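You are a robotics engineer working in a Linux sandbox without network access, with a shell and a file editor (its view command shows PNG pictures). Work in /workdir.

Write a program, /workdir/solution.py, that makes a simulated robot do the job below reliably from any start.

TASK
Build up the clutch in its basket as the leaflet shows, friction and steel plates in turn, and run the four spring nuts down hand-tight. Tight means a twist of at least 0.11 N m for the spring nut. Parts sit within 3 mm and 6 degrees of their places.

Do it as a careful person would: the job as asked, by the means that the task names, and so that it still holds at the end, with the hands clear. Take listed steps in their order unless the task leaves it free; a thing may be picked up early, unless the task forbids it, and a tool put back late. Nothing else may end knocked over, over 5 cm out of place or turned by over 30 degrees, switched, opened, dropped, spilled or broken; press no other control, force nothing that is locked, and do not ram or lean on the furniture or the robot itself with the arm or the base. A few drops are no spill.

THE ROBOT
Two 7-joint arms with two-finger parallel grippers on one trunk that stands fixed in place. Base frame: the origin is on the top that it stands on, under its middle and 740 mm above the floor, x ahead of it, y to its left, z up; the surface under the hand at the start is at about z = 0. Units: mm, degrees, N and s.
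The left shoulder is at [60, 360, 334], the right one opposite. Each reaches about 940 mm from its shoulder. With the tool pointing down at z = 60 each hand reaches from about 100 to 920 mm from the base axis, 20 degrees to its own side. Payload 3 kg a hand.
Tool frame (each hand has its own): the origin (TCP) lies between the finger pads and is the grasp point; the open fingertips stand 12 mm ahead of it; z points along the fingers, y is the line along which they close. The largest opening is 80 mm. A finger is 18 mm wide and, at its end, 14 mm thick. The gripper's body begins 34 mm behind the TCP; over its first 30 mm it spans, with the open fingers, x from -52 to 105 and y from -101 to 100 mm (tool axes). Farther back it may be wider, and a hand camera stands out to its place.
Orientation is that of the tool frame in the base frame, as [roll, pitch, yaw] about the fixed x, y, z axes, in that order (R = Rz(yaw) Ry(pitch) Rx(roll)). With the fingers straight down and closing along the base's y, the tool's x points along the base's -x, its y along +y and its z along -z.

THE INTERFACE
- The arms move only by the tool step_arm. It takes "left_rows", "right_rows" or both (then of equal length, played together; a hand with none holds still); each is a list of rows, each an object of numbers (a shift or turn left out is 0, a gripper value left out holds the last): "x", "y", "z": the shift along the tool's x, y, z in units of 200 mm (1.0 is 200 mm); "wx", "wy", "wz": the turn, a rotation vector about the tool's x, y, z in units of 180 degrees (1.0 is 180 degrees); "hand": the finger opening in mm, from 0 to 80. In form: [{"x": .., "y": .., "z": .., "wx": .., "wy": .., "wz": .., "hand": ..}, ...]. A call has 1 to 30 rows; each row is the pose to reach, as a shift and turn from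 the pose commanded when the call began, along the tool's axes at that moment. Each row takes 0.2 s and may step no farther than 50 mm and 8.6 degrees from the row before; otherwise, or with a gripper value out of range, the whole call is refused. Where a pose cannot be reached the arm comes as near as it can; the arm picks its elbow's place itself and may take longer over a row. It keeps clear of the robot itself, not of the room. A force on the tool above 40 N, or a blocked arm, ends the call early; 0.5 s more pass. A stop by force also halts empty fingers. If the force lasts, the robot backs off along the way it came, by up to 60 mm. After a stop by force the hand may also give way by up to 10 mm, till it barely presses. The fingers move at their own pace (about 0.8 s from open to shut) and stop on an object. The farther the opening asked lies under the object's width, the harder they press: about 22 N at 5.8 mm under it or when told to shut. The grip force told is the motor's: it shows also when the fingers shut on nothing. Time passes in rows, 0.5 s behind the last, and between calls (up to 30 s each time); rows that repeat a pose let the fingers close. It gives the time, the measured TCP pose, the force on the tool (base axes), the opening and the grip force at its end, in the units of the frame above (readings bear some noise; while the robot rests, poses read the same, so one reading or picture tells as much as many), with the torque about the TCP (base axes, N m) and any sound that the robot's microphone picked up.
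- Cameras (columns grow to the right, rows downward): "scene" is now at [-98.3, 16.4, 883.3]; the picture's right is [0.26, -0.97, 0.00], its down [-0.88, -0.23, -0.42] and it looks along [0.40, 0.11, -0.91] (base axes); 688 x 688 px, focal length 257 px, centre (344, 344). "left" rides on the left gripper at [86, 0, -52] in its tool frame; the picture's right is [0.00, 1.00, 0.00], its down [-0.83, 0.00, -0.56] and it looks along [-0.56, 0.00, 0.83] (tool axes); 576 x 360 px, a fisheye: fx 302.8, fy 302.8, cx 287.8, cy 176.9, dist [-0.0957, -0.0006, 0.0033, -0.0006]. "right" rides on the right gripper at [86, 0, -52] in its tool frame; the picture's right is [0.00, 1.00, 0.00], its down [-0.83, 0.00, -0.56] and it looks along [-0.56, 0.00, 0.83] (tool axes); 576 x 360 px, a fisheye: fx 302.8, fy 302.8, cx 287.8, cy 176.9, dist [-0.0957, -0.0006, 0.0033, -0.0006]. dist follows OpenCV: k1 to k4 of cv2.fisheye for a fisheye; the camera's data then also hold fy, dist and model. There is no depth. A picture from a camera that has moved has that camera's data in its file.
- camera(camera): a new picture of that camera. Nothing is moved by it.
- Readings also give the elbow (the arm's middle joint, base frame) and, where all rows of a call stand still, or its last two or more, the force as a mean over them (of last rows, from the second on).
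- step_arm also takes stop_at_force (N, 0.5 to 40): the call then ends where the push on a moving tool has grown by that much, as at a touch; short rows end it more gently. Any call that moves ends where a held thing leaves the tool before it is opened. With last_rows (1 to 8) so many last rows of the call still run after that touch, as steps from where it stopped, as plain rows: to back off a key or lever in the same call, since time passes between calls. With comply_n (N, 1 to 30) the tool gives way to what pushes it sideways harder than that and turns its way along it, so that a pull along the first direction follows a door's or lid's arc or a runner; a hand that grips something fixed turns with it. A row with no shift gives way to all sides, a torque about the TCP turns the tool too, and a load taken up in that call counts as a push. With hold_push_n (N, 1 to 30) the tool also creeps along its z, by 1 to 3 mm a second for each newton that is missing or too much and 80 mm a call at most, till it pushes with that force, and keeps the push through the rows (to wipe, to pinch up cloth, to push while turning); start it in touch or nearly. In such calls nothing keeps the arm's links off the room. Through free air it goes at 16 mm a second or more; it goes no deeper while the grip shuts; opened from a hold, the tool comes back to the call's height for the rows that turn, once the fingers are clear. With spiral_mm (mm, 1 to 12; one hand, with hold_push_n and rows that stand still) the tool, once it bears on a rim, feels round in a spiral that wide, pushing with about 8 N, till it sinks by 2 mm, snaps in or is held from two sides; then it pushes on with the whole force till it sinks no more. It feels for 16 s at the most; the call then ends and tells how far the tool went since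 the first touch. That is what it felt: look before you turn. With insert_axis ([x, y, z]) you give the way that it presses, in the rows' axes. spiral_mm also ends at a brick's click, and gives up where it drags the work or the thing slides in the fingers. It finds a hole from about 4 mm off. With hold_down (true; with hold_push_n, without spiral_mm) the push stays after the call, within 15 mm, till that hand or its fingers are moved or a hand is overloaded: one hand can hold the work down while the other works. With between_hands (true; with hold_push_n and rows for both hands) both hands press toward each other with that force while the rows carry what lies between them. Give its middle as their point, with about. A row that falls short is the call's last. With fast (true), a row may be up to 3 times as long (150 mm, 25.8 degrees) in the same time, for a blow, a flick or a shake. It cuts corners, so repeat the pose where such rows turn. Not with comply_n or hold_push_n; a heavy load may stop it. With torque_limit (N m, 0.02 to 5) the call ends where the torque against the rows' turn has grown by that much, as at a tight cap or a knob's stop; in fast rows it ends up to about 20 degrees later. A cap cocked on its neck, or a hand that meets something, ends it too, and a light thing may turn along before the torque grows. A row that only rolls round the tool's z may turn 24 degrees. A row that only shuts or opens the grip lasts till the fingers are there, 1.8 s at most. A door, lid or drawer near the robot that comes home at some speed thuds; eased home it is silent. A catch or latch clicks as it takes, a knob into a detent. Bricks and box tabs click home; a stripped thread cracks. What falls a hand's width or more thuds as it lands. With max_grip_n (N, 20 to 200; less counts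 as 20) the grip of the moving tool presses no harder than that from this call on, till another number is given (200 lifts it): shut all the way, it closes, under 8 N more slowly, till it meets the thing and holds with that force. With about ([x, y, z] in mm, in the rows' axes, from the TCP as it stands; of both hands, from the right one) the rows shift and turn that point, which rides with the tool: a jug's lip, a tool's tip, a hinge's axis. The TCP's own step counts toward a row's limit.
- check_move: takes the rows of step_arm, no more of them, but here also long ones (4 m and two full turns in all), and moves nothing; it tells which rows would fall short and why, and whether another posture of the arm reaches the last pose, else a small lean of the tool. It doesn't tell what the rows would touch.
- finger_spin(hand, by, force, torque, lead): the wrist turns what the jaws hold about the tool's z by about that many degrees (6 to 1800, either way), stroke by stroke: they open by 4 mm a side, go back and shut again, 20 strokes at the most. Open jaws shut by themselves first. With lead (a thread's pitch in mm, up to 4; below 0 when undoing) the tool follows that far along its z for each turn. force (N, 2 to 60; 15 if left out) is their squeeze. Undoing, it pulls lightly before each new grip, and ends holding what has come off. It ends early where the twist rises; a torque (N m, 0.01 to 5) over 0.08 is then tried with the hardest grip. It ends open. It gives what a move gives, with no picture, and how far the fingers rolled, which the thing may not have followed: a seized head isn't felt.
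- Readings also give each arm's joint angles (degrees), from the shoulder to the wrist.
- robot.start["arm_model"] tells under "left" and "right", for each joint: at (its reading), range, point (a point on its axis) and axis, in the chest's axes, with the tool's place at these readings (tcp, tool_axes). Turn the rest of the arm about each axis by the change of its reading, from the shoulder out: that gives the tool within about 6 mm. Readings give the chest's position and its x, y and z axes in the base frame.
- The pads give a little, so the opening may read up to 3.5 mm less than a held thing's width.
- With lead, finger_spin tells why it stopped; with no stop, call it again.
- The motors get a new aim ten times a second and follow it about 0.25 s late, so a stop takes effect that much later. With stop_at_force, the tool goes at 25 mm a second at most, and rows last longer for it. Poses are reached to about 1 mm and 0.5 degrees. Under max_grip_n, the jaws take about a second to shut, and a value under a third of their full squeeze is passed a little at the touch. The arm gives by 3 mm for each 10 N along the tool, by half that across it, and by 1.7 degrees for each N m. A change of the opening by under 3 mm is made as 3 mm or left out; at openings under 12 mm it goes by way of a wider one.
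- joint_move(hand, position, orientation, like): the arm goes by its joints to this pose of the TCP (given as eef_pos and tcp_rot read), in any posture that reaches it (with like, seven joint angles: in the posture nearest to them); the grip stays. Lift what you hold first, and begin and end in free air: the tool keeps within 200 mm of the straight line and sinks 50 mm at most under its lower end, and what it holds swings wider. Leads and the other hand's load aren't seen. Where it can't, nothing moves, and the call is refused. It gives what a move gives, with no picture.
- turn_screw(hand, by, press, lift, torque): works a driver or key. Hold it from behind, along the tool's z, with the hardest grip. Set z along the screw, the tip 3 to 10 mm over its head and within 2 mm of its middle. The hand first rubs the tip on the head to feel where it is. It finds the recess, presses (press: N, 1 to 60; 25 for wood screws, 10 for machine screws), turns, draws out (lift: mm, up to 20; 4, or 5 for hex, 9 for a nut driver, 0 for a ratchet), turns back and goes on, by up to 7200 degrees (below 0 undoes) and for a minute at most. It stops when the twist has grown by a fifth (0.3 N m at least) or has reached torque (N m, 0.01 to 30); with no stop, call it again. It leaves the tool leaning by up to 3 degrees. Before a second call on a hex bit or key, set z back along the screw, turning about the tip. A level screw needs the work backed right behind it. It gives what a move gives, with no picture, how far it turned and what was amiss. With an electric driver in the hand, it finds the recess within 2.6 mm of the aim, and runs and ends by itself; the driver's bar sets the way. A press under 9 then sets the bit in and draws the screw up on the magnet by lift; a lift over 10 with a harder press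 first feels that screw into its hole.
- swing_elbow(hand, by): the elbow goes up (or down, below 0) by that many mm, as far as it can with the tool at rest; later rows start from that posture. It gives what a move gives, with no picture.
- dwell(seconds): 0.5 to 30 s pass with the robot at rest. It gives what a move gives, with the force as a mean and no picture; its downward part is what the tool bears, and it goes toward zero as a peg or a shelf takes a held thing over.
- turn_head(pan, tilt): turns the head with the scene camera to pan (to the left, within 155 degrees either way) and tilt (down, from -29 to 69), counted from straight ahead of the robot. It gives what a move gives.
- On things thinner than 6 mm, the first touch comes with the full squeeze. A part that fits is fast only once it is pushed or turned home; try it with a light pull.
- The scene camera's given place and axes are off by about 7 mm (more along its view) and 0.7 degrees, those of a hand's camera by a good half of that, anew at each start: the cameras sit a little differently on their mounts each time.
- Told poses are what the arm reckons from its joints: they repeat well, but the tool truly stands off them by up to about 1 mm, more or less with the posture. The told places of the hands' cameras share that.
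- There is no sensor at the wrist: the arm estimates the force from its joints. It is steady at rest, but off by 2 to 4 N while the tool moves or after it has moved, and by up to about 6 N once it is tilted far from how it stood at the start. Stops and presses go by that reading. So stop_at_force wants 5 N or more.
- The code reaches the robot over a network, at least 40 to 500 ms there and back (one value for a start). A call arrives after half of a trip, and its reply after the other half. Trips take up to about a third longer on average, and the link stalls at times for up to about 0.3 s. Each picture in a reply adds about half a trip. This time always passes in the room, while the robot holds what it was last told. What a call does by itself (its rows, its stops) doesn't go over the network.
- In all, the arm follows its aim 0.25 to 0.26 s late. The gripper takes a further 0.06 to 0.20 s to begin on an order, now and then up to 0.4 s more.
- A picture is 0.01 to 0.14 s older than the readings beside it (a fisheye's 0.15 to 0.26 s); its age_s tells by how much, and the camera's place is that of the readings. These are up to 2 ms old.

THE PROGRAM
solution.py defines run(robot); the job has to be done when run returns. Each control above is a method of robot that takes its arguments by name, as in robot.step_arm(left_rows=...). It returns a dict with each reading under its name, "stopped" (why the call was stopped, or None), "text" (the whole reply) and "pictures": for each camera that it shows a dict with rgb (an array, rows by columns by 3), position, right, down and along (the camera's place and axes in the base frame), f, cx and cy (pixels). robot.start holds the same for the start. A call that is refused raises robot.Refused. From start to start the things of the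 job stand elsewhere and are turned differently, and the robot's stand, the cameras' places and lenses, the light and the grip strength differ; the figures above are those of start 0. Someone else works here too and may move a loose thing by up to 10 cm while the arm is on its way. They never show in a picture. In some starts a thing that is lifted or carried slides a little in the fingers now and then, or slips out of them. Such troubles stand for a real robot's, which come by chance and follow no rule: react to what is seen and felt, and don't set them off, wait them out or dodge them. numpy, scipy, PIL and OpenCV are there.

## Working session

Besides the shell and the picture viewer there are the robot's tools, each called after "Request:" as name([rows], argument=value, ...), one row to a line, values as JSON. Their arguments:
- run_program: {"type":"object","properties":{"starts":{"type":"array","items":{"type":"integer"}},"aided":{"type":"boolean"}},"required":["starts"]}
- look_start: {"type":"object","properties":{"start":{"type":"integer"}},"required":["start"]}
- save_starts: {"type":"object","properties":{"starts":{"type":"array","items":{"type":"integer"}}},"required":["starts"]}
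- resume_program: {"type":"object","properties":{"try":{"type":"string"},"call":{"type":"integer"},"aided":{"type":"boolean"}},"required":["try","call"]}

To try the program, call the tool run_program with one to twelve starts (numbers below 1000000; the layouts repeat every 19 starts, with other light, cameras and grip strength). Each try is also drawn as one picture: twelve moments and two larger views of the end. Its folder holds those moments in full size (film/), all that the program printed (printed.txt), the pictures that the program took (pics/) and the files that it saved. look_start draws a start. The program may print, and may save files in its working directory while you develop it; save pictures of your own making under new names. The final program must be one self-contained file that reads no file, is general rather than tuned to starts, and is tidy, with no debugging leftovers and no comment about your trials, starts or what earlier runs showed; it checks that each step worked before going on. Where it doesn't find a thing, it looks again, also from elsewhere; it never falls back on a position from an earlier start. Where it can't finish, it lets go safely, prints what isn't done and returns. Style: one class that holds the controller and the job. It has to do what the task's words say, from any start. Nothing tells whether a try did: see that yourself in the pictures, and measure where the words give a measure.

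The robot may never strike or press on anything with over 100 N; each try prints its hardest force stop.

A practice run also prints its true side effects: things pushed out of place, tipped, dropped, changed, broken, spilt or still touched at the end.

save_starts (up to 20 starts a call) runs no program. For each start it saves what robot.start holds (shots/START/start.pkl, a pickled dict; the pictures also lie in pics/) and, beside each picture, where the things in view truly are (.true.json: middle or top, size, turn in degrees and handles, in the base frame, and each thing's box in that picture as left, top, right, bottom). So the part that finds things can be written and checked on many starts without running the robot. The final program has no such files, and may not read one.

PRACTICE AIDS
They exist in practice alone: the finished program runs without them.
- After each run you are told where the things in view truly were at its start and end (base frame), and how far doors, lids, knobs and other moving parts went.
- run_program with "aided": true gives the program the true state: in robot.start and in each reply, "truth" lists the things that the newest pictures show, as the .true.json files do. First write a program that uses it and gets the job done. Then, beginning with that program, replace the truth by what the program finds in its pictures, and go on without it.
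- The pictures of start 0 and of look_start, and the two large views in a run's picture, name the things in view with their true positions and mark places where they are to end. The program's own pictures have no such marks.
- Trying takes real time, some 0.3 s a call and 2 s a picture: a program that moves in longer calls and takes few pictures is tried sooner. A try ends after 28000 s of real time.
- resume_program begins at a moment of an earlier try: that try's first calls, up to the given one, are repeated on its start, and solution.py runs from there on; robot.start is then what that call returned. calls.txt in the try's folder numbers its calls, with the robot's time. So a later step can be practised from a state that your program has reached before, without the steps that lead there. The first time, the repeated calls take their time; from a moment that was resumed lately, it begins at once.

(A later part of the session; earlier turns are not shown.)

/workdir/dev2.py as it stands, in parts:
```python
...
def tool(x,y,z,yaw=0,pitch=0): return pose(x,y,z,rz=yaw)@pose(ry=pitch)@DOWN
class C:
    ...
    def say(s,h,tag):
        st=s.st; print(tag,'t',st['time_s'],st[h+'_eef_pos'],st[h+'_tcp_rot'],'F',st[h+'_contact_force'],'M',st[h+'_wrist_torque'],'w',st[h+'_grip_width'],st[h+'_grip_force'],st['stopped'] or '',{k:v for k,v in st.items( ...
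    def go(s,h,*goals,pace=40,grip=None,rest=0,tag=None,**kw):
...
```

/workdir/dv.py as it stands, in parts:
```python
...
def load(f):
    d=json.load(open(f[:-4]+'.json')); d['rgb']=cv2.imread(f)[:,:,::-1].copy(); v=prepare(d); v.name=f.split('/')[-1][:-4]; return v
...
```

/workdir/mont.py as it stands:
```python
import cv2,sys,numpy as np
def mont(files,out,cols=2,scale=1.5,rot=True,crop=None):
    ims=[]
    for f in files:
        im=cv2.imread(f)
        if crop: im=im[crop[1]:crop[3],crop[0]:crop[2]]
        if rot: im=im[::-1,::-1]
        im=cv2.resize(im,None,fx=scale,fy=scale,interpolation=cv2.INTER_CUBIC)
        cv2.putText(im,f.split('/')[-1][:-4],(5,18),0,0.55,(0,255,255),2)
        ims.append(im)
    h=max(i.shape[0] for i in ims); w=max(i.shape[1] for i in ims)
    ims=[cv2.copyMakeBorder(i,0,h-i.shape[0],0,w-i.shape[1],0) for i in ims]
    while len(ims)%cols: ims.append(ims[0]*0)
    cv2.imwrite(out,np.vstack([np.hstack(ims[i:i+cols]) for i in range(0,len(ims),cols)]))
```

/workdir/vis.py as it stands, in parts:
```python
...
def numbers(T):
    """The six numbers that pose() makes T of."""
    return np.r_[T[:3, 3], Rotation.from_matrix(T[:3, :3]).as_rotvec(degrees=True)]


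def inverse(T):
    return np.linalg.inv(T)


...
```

View /workdir/v/a.png

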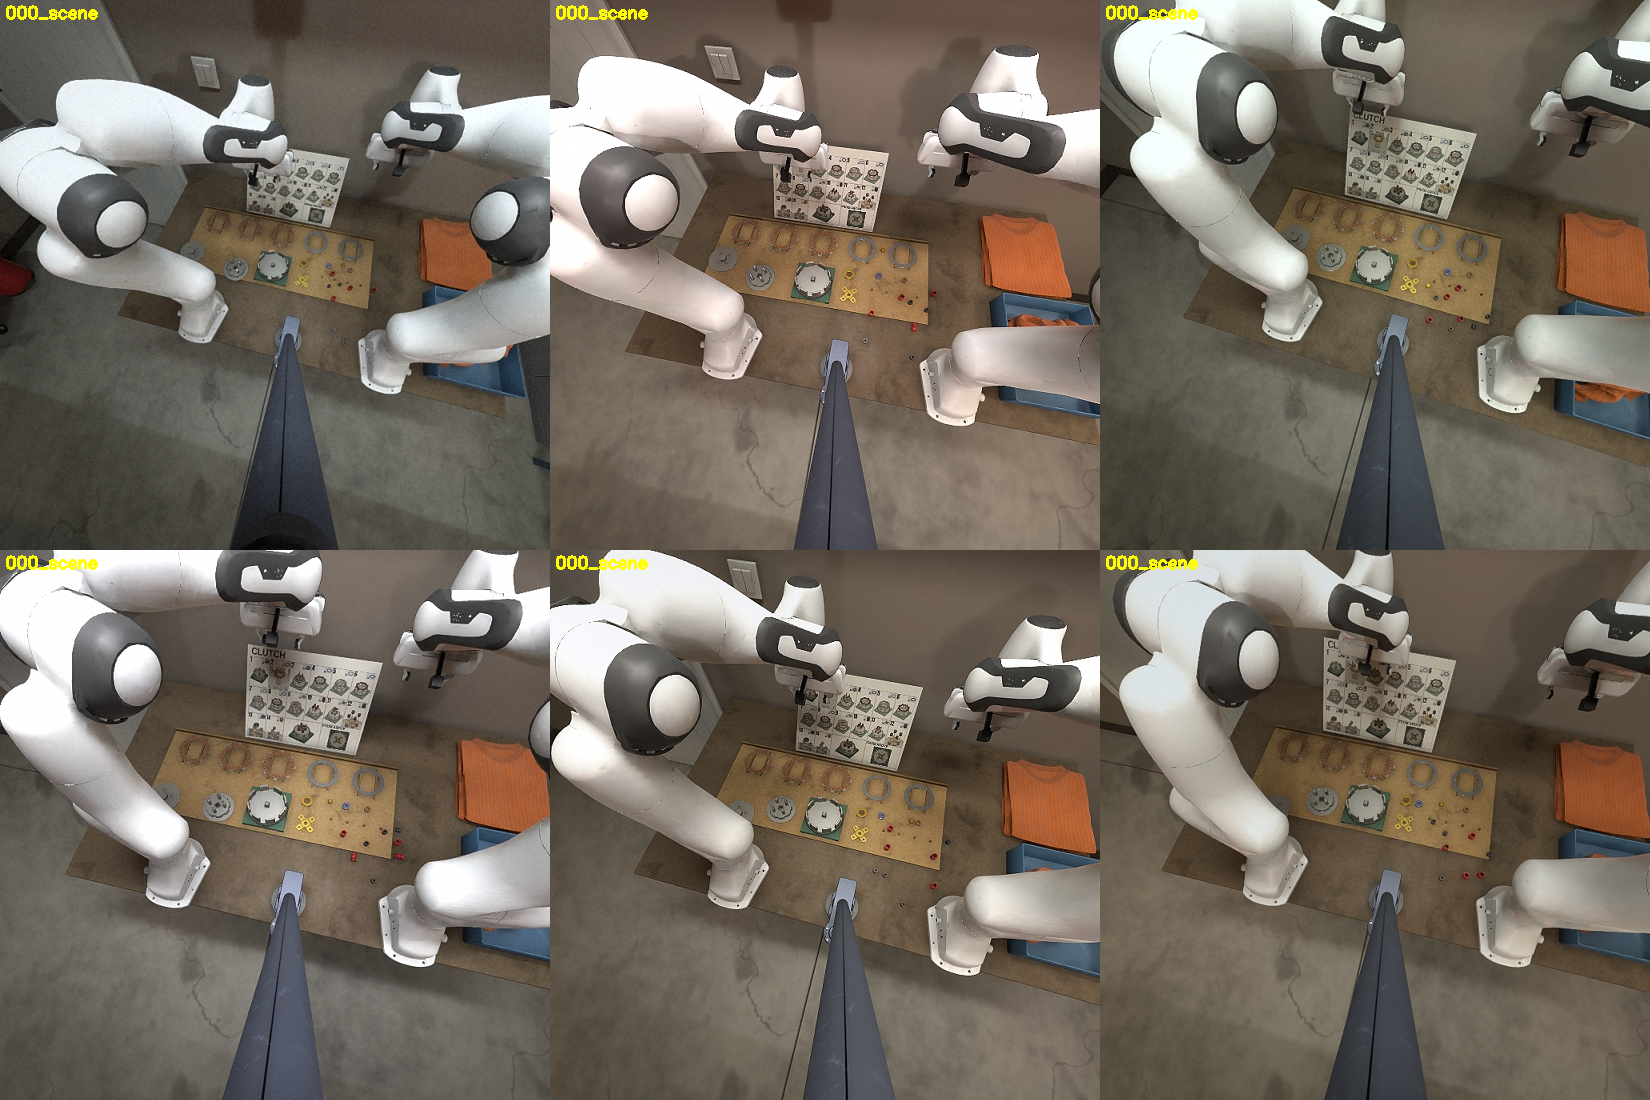

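Request:
run_program(starts=[0])

```text
start 0: the program ran to its end; ended at 68 s after 267 calls; force stops 0; side effects: none; picture: runs/011_start0/film.png
truly, at the start (base frame, mm): thrust washer middle [340.0, 5.0, 18.0], turned -90.0 degrees; clutch hub middle [282.0, 323.0, 39.0], turned 170.0 degrees; friction plate middle [460.0, 450.0, 18.0], turned -90.0 degrees; steel plate middle [460.0, -30.0, 17.0], turned -90.0 degrees; friction plate middle [460.0, 290.0, 18.0], turned -90.0 degrees; steel plate middle [460.0, -190.0, 17.0], turned -90.0 degrees; friction plate middle [460.0, 130.0, 18.0], turned -90.0 degrees; pressure plate middle [318.0, 498.0, 17.0], turned 87.0 degrees; lifter plate middle [260.0, -5.0, 14.0], turned -90.0 degrees; clutch spring middle [203.0, -92.0, 21.0], turned -116.0 degrees; clutch spring middle [102.0, -231.0, 12.0], turned -36.0 degrees; clutch spring middle [178.0, -234.0, 9.0], turned 90.0 degrees; clutch spring middle [105.0, -126.0, 12.0], turned -68.0 degrees; release bearing middle [321.0, -99.0, 14.0], turned -180.0 degrees; push pin middle [352.0, -55.0, 18.0], turned -16.0 degrees; spring nut middle [309.0, -243.0, 17.0], turned -23.0 degrees
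truly, at the end (base frame, mm): thrust washer middle [340.0, 5.0, 18.0], turned -90.0 degrees; clutch hub middle [282.0, 323.0, 39.0], turned 170.0 degrees; friction plate middle [460.0, 450.0, 18.0], turned -90.0 degrees; steel plate middle [460.0, -30.0, 17.0], turned -90.0 degrees; friction plate middle [460.0, 290.0, 18.0], turned -90.0 degrees; steel plate middle [460.0, -190.0, 17.0], turned -90.0 degrees; friction plate middle [460.0, 130.0, 18.0], turned -90.0 degrees; pressure plate middle [318.0, 498.0, 17.0], turned 87.0 degrees; lifter plate middle [260.0, -5.0, 14.0], turned -90.0 degrees; clutch spring middle [203.0, -92.0, 21.0], turned -116.0 degrees; clutch spring middle [102.0, -231.0, 12.0], turned -36.0 degrees; clutch spring middle [178.0, -234.0, 9.0], turned 90.0 degrees; clutch spring middle [105.0, -126.0, 12.0], turned -68.0 degrees; release bearing middle [321.0, -99.0, 14.0], turned -180.0 degrees; push pin middle [352.0, -55.0, 18.0], turned -16.0 degrees; spring nut middle [309.0, -243.0, 17.0], turned -23.0 degrees
yaw    [-180, -150, -120, -90, -60, -30, 0, 30, 60, 90, 120, 150]
(142, -275)
    0 baaabbbbaabb
  -20 bbbbbbaaaabb
   20 aaaaabbaaaba
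   35 aaaaabbaabba
(55, -239)
    0 aaaaaaaaabaa
  -20 bbbbbbaaaabb
   20 aaaaabbbabba
   35 aaaaabbbbbbb
(181, -243)
    0 b..bbb.bbabb
  -20 ....bbaaaabb
   20 aaaaab.bbabb
   35 aaaaab....bb
(214, -315)
    0 ..abbbbbaabb
  -20 ...bbbabaab.
   20 aaaab.bbaaba
   35 aaaab....aba
84.95397186279297
[-43.1, -30.9, -39.7, 131.6, -19.8, 74.3, 17.3]
(142, -275)
    0 aaaaaaaaaaaa
  -20 abbbbbaaaaba
   20 aaaaaaaaaaba
(55, -239)
    0 aaaaaaaaaaaa
  -20 bbbbbbbaaaab
   20 aaaaaabbabbb
```

```bash
cd /workdir; cat > solution.py <<'EOF'
import sys; sys.path.insert(0,'/workdir')
from dev2 import *
def run(robot):
    c=C(robot); h='left'
    def chk(h,*Ts):
        rows=[dict(zip(['x','y','z','wx','wy','wz'],map(float,numbers(inverse(c.aim[h])@T)/[200,200,200,180,180,180]))) for T in Ts]
        return robot.check_move(**{h+'_rows':rows})['text'].replace('left hand would fall short: ','').replace('the arm would meet','')[:210]
    c.go('right',tool(450,-450,350,0)); c.go(h,tool(260,-60,200,-90),grip=30)
    for p in (-20,-30,-45):
        c.go(h,tool(150,-50,110,-90,p)); c.go(h,tool(150,-50,{-20:35,-30:50,-45:72}[p],-90,p),stop_at_force=6); c.go(h,tool(150,-50,10,-90,p),pace=2,stop_at_force=6,tag='cam %d'%p); robot.camera(camera='scene') if p==-45 else 0
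    c.go(h,tool(150,-50,150,-90,0),tool(250,-50,150,0,0),tool(200,-50,150,90,20))
    for p in (45,55,65,75):
        c.go(h,tool(135,-50,90,90,p),tag='up'); c.go(h,tool(135,-50,55,90,p),stop_at_force=6); c.go(h,tool(135,-50,10,90,p),pace=2,stop_at_force=6,tag='back %d'%p)
    robot.camera(camera='scene'); c.go(h,tool(150,-50,120,90,55),tool(200,-130,120,60,55),tag='x')
    for P,ys in [((142,-275),(30,45,60,75)),((55,-239),(60,75,90))]:
        for pitch in (45,55,65):
            for yaw in ys:
                print(P,pitch,yaw,chk(h,tool(*P,26,yaw,pitch)))
    h='right'; c.go('left',tool(300,-50,250,30,20),tool(450,450,350)); c.go(h,tool(420,-300,250,0,20),tool(300,-200,120,40,50),tag='r'); print(c.st['right_joint angles'])
    for P,ys in [((142,-275),(30,45,60)),((55,-239),(75,90))]:
        for pitch in (45,55,65):
            for yaw in ys:
                print(P,pitch,yaw,chk(h,tool(*P,26,yaw,pitch)))
EOF
```

```text
(no output)
```

Request:
run_program(starts=[0])

```text
start 0: the program ran to its end; ended at 84 s after 66 calls; force stops 0; side effects: none; picture: runs/012_start0/film.png
truly, at the start (base frame, mm): thrust washer middle [340.0, 5.0, 18.0], turned -90.0 degrees; clutch hub middle [282.0, 323.0, 39.0], turned 170.0 degrees; friction plate middle [460.0, 450.0, 18.0], turned -90.0 degrees; steel plate middle [460.0, -30.0, 17.0], turned -90.0 degrees; friction plate middle [460.0, 290.0, 18.0], turned -90.0 degrees; steel plate middle [460.0, -190.0, 17.0], turned -90.0 degrees; friction plate middle [460.0, 130.0, 18.0], turned -90.0 degrees; pressure plate middle [318.0, 498.0, 17.0], turned 87.0 degrees; lifter plate middle [260.0, -5.0, 14.0], turned -90.0 degrees; clutch spring middle [203.0, -92.0, 21.0], turned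 -116.0 degrees; clutch spring middle [102.0, -231.0, 12.0], turned -36.0 degrees; clutch spring middle [178.0, -234.0, 9.0], turned 90.0 degrees; clutch spring middle [105.0, -126.0, 12.0], turned -68.0 degrees; release bearing middle [321.0, -99.0, 14.0], turned -180.0 degrees; push pin middle [352.0, -55.0, 18.0], turned -16.0 degrees; spring nut middle [309.0, -243.0, 17.0], turned -23.0 degrees
truly, at the end (base frame, mm): thrust washer middle [340.0, 5.0, 18.0], turned -90.0 degrees; clutch hub middle [282.0, 323.0, 39.0], turned 170.0 degrees; friction plate middle [460.0, 450.0, 18.0], turned -90.0 degrees; steel plate middle [460.0, -30.0, 17.0], turned -90.0 degrees; friction plate middle [460.0, 290.0, 18.0], turned -90.0 degrees; steel plate middle [460.0, -190.0, 17.0], turned -90.0 degrees; friction plate middle [460.0, 130.0, 18.0], turned -90.0 degrees; pressure plate middle [318.0, 498.0, 17.0], turned 87.0 degrees; lifter plate middle [260.0, -5.0, 14.0], turned -90.0 degrees; clutch spring middle [203.0, -92.0, 21.0], turned -116.0 degrees; clutch spring middle [102.0, -231.0, 12.0], turned -36.0 degrees; clutch spring middle [178.0, -234.0, 9.0], turned 90.0 degrees; clutch spring middle [105.0, -126.0, 12.0], turned -68.0 degrees; release bearing middle [321.0, -99.0, 14.0], turned -180.0 degrees; push pin middle [352.0, -55.0, 18.0], turned -16.0 degrees; spring nut middle [309.0, -243.0, 17.0], turned -23.0 degrees
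y; short by 49.0 mm and 5.0 degrees; no clear posture reaches the last pose from here)
(55, -239) 65 90 row 1 (row 1:  the robot's body; short by 63.0 mm and 9.0 degrees; no clear posture reaches the last pose from here)
r t 80.1 [299.2, -200.6, 119.7] [179.7, -50.0, -139.7] F [1.1, -0.3, -1.2] M [-0.18, -0.08, 0.13] w 80.1 0.0  {'stops so far': 2}
[21.8, 11.9, 13.6, 142.0, -5.6, 76.7, 0.1]
(142, -275) 45 30 right hand would fall short: row 1 (row 1:  the robot's body; short by 25.0 mm and 1.0 degrees; no clear posture reaches the last pose from here; it does with the tool turned by [-12.0, 5.0, 8.0] degrees about 
(142, -275) 45 45 right hand would fall short: row 1 (row 1:  the robot's body; short by 23.0 mm and 1.0 degrees; no clear posture reaches the last pose from here; it does with the tool turned by [-11.0, 11.0, 0.0] degrees about
(142, -275) 45 60 right hand would fall short: row 1 (row 1:  the robot's body; short by 26.0 mm and 3.0 degrees; no clear posture reaches the last pose from here; it does with the tool turned by [-13.0, 7.0, 0.0] degrees about 
(142, -275) 55 30 right hand would fall short: row 1 (row 1:  the robot's body; short by 6.0 mm and 0.0 degrees; no clear posture reaches the last pose from here; it does with the tool turned by [-7.0, -4.0, 12.0] degrees about 
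(142, -275) 55 45 right hand would fall short: row 1 (row 1:  the robot's body; short by 3.0 mm and 0.0 degrees; no clear posture reaches the last pose from here; it does with the tool turned by [-12.0, 3.0, 9.0] degrees about t
(142, -275) 55 60 right hand would fall short: row 1 (row 1:  the robot's body; short by 6.0 mm and 1.0 degrees; no clear posture reaches the last pose from here; it does with the tool turned by [-12.0, 0.0, 9.0] degrees about t
(142, -275) 65 30 every row is in reach
(142, -275) 65 45 every row is in reach
(142, -275) 65 60 every row is in reach
(55, -239) 45 75 right hand would fall short: row 1 (row 1:  the robot's body; short by 54.0 mm and 7.0 degrees; no clear posture reaches the last pose from here; it does with the tool turned by [-12.0, -5.0, 8.0] degrees about
(55, -239) 45 90 right hand would fall short: row 1 (row 1:  the robot's body; short by 57.0 mm and 10.0 degrees; no clear posture reaches the last pose from here; it does with the tool turned by [-15.0, 0.0, 0.0] degrees about
(55, -239) 55 75 every row is in reach
(55, -239) 55 90 every row is in reach
(55, -239) 65 75 every row is in reach
(55, -239) 65 90 every row is in reach
```

```bash
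cd /workdir; sed "s/stopped in row.*got/STOP/; s/right hand would fall short: //; s/ degrees//g" runs/012_start0/printed.txt | cut -c1-230; python -c "
from mont import *
import glob
mont(sorted(glob.glob('runs/012_start0/pics/*_scene.png'))[1:],'v/a.png',2,2.5,rot=False,crop=(200,200,520,520))"
```

```text
cam -20 t 12.5 [150.2, -49.7, 58.9] [-179.7, 19.9, 90.2] F [0.9, -0.8, -0.2] M [0.12, 0.14, 0.05] w 30.0 0.1 stopped in row 4 (left hand): the arm was blocked (arm near the robot's body); the commanded pose is now the measured one
cam -30 t 17.9 [150.8, -51.4, 64.2] [-179.8, 29.3, 89.9] F [2.6, -0.9, -0.4] M [0.2, 0.36, 0.06] w 30.0 0.0  {'left hand out of reach, approached as far as the arm can': 'row 5 (row 5: joint 6 at its end (1 is at the shoulder); sh
cam -45 t 22.2 [151.3, -50.4, 64.8] [-179.6, 29.7, 90.0] F [2.0, -2.0, -0.5] M [0.21, 0.15, 0.04] w 30.0 0.0  {'stops so far': 2}
up t 30.1 [180.4, -28.8, 149.0] [174.1, -25.2, -124.8] F [1.6, 0.7, 0.2] M [-0.02, 0.08, -0.04] w 30.0 0.0  {'stops so far': 2}
back 45 t 37.6 [190.5, -3.1, 74.6] [173.9, -25.0, -124.7] F [2.0, -0.7, -1.1] M [0.1, 0.19, 0.0] w 30.0 0.0  {'stops so far': 2}
up t 38.9 [180.2, -29.1, 149.4] [173.1, -34.7, -123.4] F [0.4, -1.5, -0.8] M [0.09, 0.22, -0.13] w 30.0 0.2  {'stops so far': 2}
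back 55 t 46.4 [190.8, -2.4, 74.7] [173.1, -34.8, -123.4] F [1.7, -0.7, 0.8] M [0.06, 0.18, -0.06] w 30.0 0.0  {'stops so far': 2}
up t 47.5 [179.8, -29.3, 148.8] [171.8, -44.7, -121.3] F [1.5, -0.8, -0.5] M [0.05, 0.31, -0.24] w 30.0 0.1  {'stops so far': 2}
back 65 t 55.0 [190.5, -3.4, 74.1] [171.7, -44.8, -121.3] F [1.0, -0.4, -0.3] M [0.06, 0.15, 0.14] w 30.0 0.1  {'stops so far': 2}
up t 56.5 [180.5, -29.1, 149.8] [170.0, -54.5, -119.2] F [2.1, -1.5, -0.4] M [0.07, 0.36, -0.35] w 30.0 0.1  {'stops so far': 2}
back 75 t 64.0 [191.0, -2.3, 74.5] [170.0, -54.5, -119.2] F [2.0, 0.1, 0.1] M [-0.01, 0.19, 0.04] w 30.0 0.0  {'stops so far': 2}
x t 66.6 [180.1, -136.4, 144.1] [160.9, -38.7, -144.1] F [1.4, -0.1, -1.0] M [-0.2, 0.24, -0.15] w 30.0 0.0  {'stops so far': 2}
(142, -275) 45 30 row 1 (row 1:  the robot's body; short by 56.0 mm and 10.0; no clear posture reaches the last pose from here; it does with the tool turned by [4.0, 28.0, 10.0] about the base axes)
(142, -275) 45 45 row 1 (row 1:  the robot's body; short by 36.0 mm and 4.0; no clear posture reaches the last pose from here; it does with the tool turned by [-24.0, -9.0, 16.0] about the base axes)
(142, -275) 45 60 row 1 (row 1:  the robot's body; short by 4.0 mm and 0.0; no clear posture reaches the last pose from here; it does with the tool turned by [-11.0, -7.0, 7.0] about the base axes)
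(142, -275) 45 75 every row is in reach
(142, -275) 55 30 row 1 (row 1:  the robot's body; short by 50.0 mm and 8.0; no clear posture reaches the last pose from here; it does with the tool turned by [-20.0, -5.0, 22.0] about the base axes)
(142, -275) 55 45 row 1 (row 1:  the robot's body; short by 27.0 mm and 2.0; no clear posture reaches the last pose from here; it does with the tool turned by [-10.0, -5.0, 10.0] about the base axes)
(142, -275) 55 60 every row is in reach
(142, -275) 55 75 every row is in reach
(142, -275) 65 30 row 1 (row 1:  the robot's body; short by 46.0 mm and 8.0; no clear posture reaches the last pose from here; it does with the tool turned by [-4.0, 7.0, 12.0] about the base axes)
(142, -275) 65 45 row 1 (row 1:  the robot's body; short by 19.0 mm and 2.0; no clear posture reaches the last pose from here; it does with the tool turned by [-8.0, -5.0, 12.0] about the base axes)
(142, -275) 65 60 every row is in reach
(142, -275) 65 75 every row is in reach
(55, -239) 45 60 row 1 (row 1:  the robot's body; short by 32.0 mm and 2.0; no clear posture reaches the last pose from here; it does with the tool turned by [7.0, 29.0, -5.0] about the base axes)
(55, -239) 45 75 row 1 (row 1:  the robot's body; short by 47.0 mm and 5.0; no clear posture reaches the last pose from here; it does with the tool turned by [19.0, 19.0, -13.0] about the base axes)
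(55, -239) 45 90 row 1 (row 1:  the robot's body; short by 55.0 mm and 8.0; no clear posture reaches the last pose from here; it does with the tool turned by [15.0, 22.0, -13.0] about the base axes)
(55, -239) 55 60 row 1 (row 1:  the robot's body; short by 32.0 mm and 0.0; no clear posture reaches the last pose from here; it does with the tool turned by [5.0, 28.0, -8.0] about the base axes)
(55, -239) 55 75 row 1 (row 1:  the robot's body; short by 47.0 mm and 3.0; no clear posture reaches the last pose from here; it does with the tool turned by [17.0, 17.0, -18.0] about the base axes)
(55, -239) 55 90 row 1 (row 1:  the robot's body; short by 60.0 mm and 9.0; no clear posture reaches the last pose from here; it does with the tool turned by [26.0, 2.0, -14.0] about the base axes)
(55, -239) 65 60 row 1 (row 1:  the robot's body; short by 31.0 mm and 2.0; no clear posture reaches the last pose from here; it does with the tool turned by [2.0, 28.0, -10.0] about the base axes)
(55, -239) 65 75 row 1 (row 1:  the robot's body; short by 49.0 mm and 5.0; no clear posture reaches the last pose from here)
(55, -239) 65 90 row 1 (row 1:  the robot's body; short by 63.0 mm and 9.0; no clear posture reaches the last pose from here)
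r t 80.1 [299.2, -200.6, 119.7] [179.7, -50.0, -139.7] F [1.1, -0.3, -1.2] M [-0.18, -0.08, 0.13] w 80.1 0.0  {'stops so far': 2}
[21.8, 11.9, 13.6, 142.0, -5.6, 76.7, 0.1]
(142, -275) 45 30 row 1 (row 1:  the robot's body; short by 25.0 mm and 1.0; no clear posture reaches the last pose from here; it does with the tool turned by [-12.0, 5.0, 8.0] about 
(142, -275) 45 45 row 1 (row 1:  the robot's body; short by 23.0 mm and 1.0; no clear posture reaches the last pose from here; it does with the tool turned by [-11.0, 11.0, 0.0] about
(142, -275) 45 60 row 1 (row 1:  the robot's body; short by 26.0 mm and 3.0; no clear posture reaches the last pose from here; it does with the tool turned by [-13.0, 7.0, 0.0] about 
(142, -275) 55 30 row 1 (row 1:  the robot's body; short by 6.0 mm and 0.0; no clear posture reaches the last pose from here; it does with the tool turned by [-7.0, -4.0, 12.0] about 
(142, -275) 55 45 row 1 (row 1:  the robot's body; short by 3.0 mm and 0.0; no clear posture reaches the last pose from here; it does with the tool turned by [-12.0, 3.0, 9.0] about t
(142, -275) 55 60 row 1 (row 1:  the robot's body; short by 6.0 mm and 1.0; no clear posture reaches the last pose from here; it does with the tool turned by [-12.0, 0.0, 9.0] about t
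(142, -275) 65 30 every row is in reach
(142, -275) 65 45 every row is in reach
(142, -275) 65 60 every row is in reach
(55, -239) 45 75 row 1 (row 1:  the robot's body; short by 54.0 mm and 7.0; no clear posture reaches the last pose from here; it does with the tool turned by [-12.0, -5.0, 8.0] about
(55, -239) 45 90 row 1 (row 1:  the robot's body; short by 57.0 mm and 10.0; no clear posture reaches the last pose from here; it does with the tool turned by [-15.0, 0.0, 0.0] about
(55, -239) 55 75 every row is in reach
(55, -239) 55 90 every row is in reach
(55, -239) 65 75 every row is in reach
(55, -239) 65 90 every row is in reach
```

View /workdir/v/a.png

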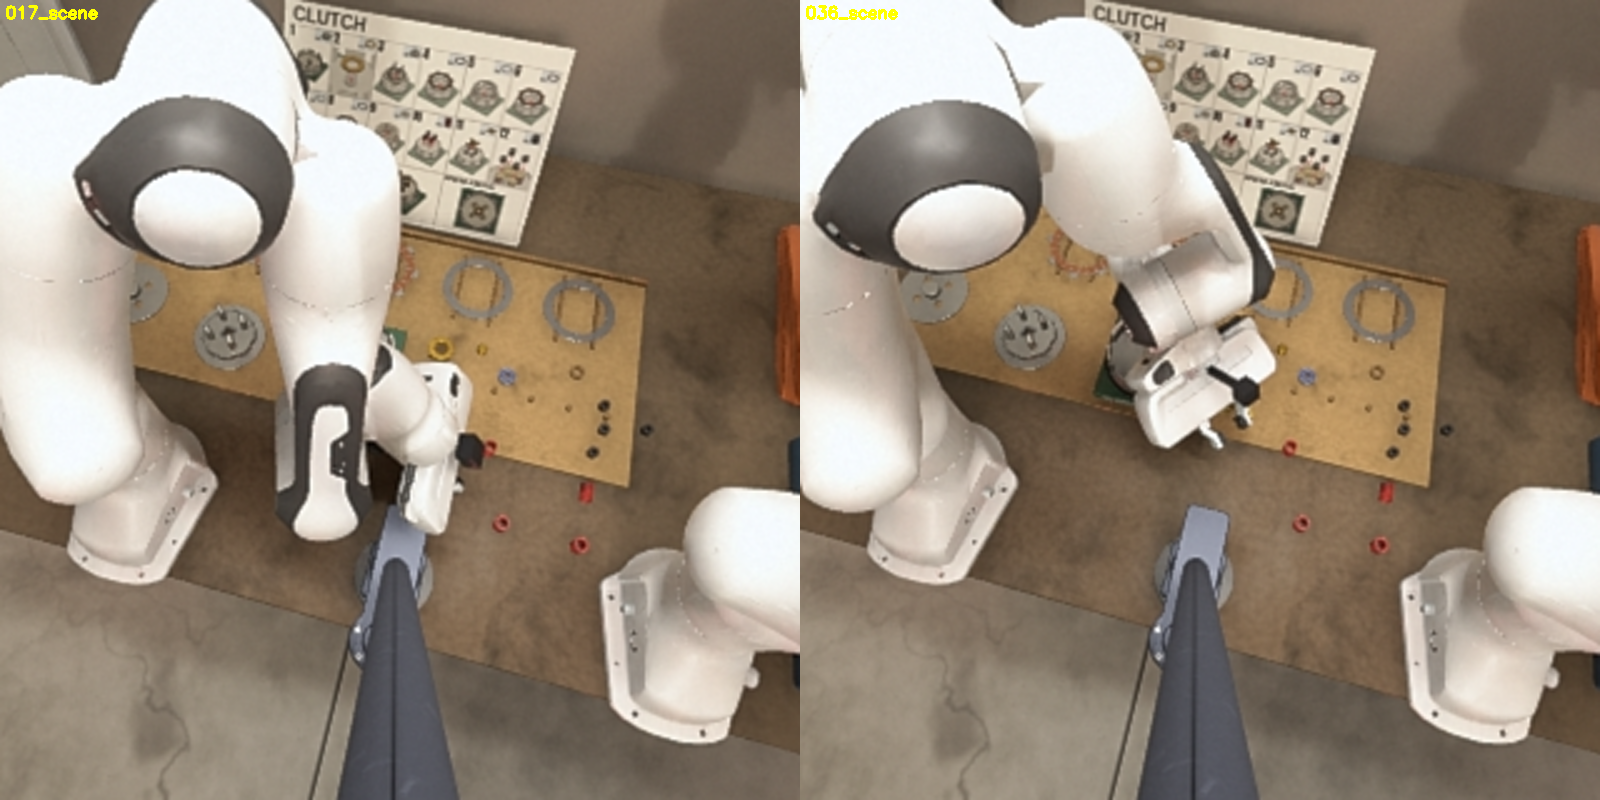

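```bash
cd /workdir; cat > solution.py <<'EOF'
import sys; sys.path.insert(0,'/workdir')
from dev2 import *
def run(robot):
    c=C(robot); h='right'
    c.go(h,tool(480,-385,150,90),grip=30)
    for p in (45,55,65,75):
        c.go(h,tool(480,-385,80,90,p)); c.go(h,tool(480,-385,50,90,p),stop_at_force=6); c.go(h,tool(480,-385,5,90,p),pace=2,stop_at_force=6,tag='back %d'%p)
    c.go(h,tool(480,-385,150,90,30),tool(480,-350,150,170,0))
    for p in (-20,-30,-45,-60):
        c.go(h,tool(480,-350,120,180,p)); c.go(h,tool(480,-350,{-20:35,-30:45,-45:65,-60:90}[p],180,p),stop_at_force=6); c.go(h,tool(480,-350,10,180,p),pace=2,stop_at_force=6,tag='cam %d'%p)
EOF
```

```text
(no output)
```

Request:
run_program(starts=[0])

```text
start 0: the program ran to its end; ended at 70 s after 26 calls; force stops 0; side effects: none; picture: runs/013_start0/film.png
truly, at the start (base frame, mm): thrust washer middle [340.0, 5.0, 18.0], turned -90.0 degrees; clutch hub middle [282.0, 323.0, 39.0], turned 170.0 degrees; friction plate middle [460.0, 450.0, 18.0], turned -90.0 degrees; steel plate middle [460.0, -30.0, 17.0], turned -90.0 degrees; friction plate middle [460.0, 290.0, 18.0], turned -90.0 degrees; steel plate middle [460.0, -190.0, 17.0], turned -90.0 degrees; friction plate middle [460.0, 130.0, 18.0], turned -90.0 degrees; pressure plate middle [318.0, 498.0, 17.0], turned 87.0 degrees; lifter plate middle [260.0, -5.0, 14.0], turned -90.0 degrees; clutch spring middle [203.0, -92.0, 21.0], turned -116.0 degrees; clutch spring middle [102.0, -231.0, 12.0], turned -36.0 degrees; clutch spring middle [178.0, -234.0, 9.0], turned 90.0 degrees; clutch spring middle [105.0, -126.0, 12.0], turned -68.0 degrees; release bearing middle [321.0, -99.0, 14.0], turned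 -180.0 degrees; push pin middle [352.0, -55.0, 18.0], turned -16.0 degrees; spring nut middle [309.0, -243.0, 17.0], turned -23.0 degrees
truly, at the end (base frame, mm): thrust washer middle [340.0, 5.0, 18.0], turned -90.0 degrees; clutch hub middle [282.0, 323.0, 39.0], turned 170.0 degrees; friction plate middle [460.0, 450.0, 18.0], turned -90.0 degrees; steel plate middle [460.0, -30.0, 17.0], turned -90.0 degrees; friction plate middle [460.0, 290.0, 18.0], turned -90.0 degrees; steel plate middle [460.0, -190.0, 17.0], turned -90.0 degrees; friction plate middle [460.0, 130.0, 18.0], turned -90.0 degrees; pressure plate middle [318.0, 498.0, 17.0], turned 87.0 degrees; lifter plate middle [260.0, -5.0, 14.0], turned -90.0 degrees; clutch spring middle [203.0, -92.0, 21.0], turned -116.0 degrees; clutch spring middle [102.0, -231.0, 12.0], turned -36.0 degrees; clutch spring middle [178.0, -234.0, 9.0], turned 90.0 degrees; clutch spring middle [105.0, -126.0, 12.0], turned -68.0 degrees; release bearing middle [321.0, -99.0, 14.0], turned -180.0 degrees; push pin middle [352.0, -55.0, 18.0], turned -16.0 degrees; spring nut middle [309.0, -243.0, 17.0], turned -23.0 degrees
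back 45 t 12.1 [479.5, -385.0, 15.1] [-179.8, -44.8, -90.3] F [-1.4, 0.3, 2.4] M [0.02, -0.19, 0.25] w 30.0 0.0 stopped in row 20 (right hand): the force on the tool changed by as much as was asked; the commanded pose now lies on the row's line, as far along as the tool got 
back 55 t 19.8 [480.2, -384.8, 16.5] [-180.0, -54.7, -90.0] F [0.2, 0.3, 1.4] M [-0.13, 0.16, 0.04] w 30.0 0.1 stopped in row 20 (right hand): the force on the tool changed by as much as was asked; the commanded pose now lies on the row's line, as far along as the tool got 
back 65 t 26.2 [480.4, -385.2, 28.7] [179.5, -65.4, -89.3] F [-0.6, -0.8, 2.4] M [-0.09, -0.06, 0.43] w 30.0 0.0 stopped in row 13 (right hand): the force on the tool changed by as much as was asked; the commanded pose now lies on the row's line, as far along as the tool got 
back 75 t 31.5 [479.9, -384.8, 38.3] [-179.5, -74.7, -90.7] F [-2.3, -1.1, 2.5] M [0.13, -0.02, 0.42] w 30.0 0.1 stopped in row 8 (right hand): the force on the tool changed by as much as was asked; the commanded pose now lies on the row's line, as far along as the tool got 
cam -20 t 44.7 [479.8, -350.5, 14.7] [179.9, 19.9, 0.0] F [0.8, -0.2, 2.2] M [0.05, -0.35, 0.28] w 30.0 0.1 stopped in row 13 (right hand): the force on the tool changed by as much as was asked; the commanded pose now lies on the row's line, as far along as the tool got 
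cam -30 t 54.0 [479.9, -350.3, 15.2] [179.8, 30.3, 0.0] F [-0.3, -0.7, 0.2] M [0.06, -0.15, 0.32] w 30.0 0.1 stopped in row 17 (right hand): the force on the tool changed by as much as was asked; the commanded pose now lies on the row's line, as far along as the tool got 
cam -45 t 62.7 [479.9, -349.4, 32.3] [179.7, 44.7, 0.0] F [-0.2, -0.7, 0.3] M [-0.01, -0.17, 0.18] w 30.0 0.1 stopped in row 19 (right hand): the force on the tool changed by as much as was asked; the commanded pose now lies on the row's line, as far along as the tool got 
cam -60 t 70.2 [480.0, -350.8, 59.8] [179.9, 59.9, -0.2] F [2.4, -1.4, 0.4] M [-0.08, -0.18, -0.02] w 30.0 0.0 stopped in row 18 (right hand): the force on the tool changed by as much as was asked; the commanded pose now lies on the row's line, as far along as the tool got
```

```bash
cd /workdir; cat > solution.py <<'EOF'
import sys; sys.path.insert(0,'/workdir')
from dev2 import *
B={'left':np.array([60,360.]),'right':np.array([60,-360.])}
def pol(h,r,az,z,tw,p): return tool(*(B[h]+r*np.array([np.cos(np.radians(az)),np.sin(np.radians(az))])),z,az+tw,p)
def run(robot):
    c=C(robot)
    bx=[t for t in robot.start['truth'] if 'lifter' in t['name']][0]['middle'][0]+22 if 1 else 0
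    def look(h,*T): c.go(h,*T,rest=1); robot.camera(camera=h); c.say(h,'')
    c.go('left',tool(450,450,350)); h='right'
    c.go(h,tool(450,-250,330))
    for a in [(330,25,170,0,40),(330,72,170,0,40),(480,35,170,0,34),(560,62,190,0,34)]: look(h,pol(h,*a))
    d=np.array([bx,130])-B[h]; r,az=np.hypot(*d),np.degrees(np.arctan2(d[1],d[0]))
    for a in [(r+30,az,130,0,30),(r,az,130,-80,0),(r,az,105,20,0),(r,az,150,150,0)]: look(h,pol(h,*a))
    c.go(h,pol(h,r,az,200,20,0),tool(450,-450,350)); h='left'
    for a in [(350,22,170,0,40),(420,-12,170,0,34)]: look(h,pol(h,*a))
    d=np.array([bx,130])-B[h]; r,az=np.hypot(*d),np.degrees(np.arctan2(d[1],d[0]))
    for a in [(340,az,130,0,34),(350,az,130,-80,0),(350,az,120,60,0),(350,az,130,170,0)]: look(h,pol(h,*a))
EOF
python -c "
import json;print(json.load(open('shots/1/pics/000_scene.true.json')) if 0 else open(__import__('glob').glob('shots/1/**/*scene*true.json',recursive=True)[0]).read()[:600])"
```

```text
{"time_s": 0.0, "things": [{"name": "thrust washer", "centre": [340.0, 5.0, 18.0], "size": [38.0, 38.0, 3.0], "yaw": -90.0, "tilt": 0, "foot_top_z": [16.0, 19.0], "box": [374, 324, 385, 334]}, {"name": "clutch hub", "centre": [243.0, 290.0, 39.0], "size": [110.0, 110.0, 59.0], "yaw": 180.0, "tilt": 0, "foot_top_z": [9.0, 68.0], "box": [280, 322, 311, 351]}, {"name": "friction plate", "centre": [460.0, 450.0, 18.0], "size": [127.0, 127.0, 3.0], "yaw": -90.0, "tilt": 0, "foot_top_z": [16.0, 19.0], "box": [257, 264, 289, 291]}, {"name": "steel plate", "centre": [460.0, -30.0, 17.0], "size": [111.
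```

```bash
cd /workdir; sed -i "s/\['middle'\]/['centre']/" solution.py
```

```text
(no output)
```

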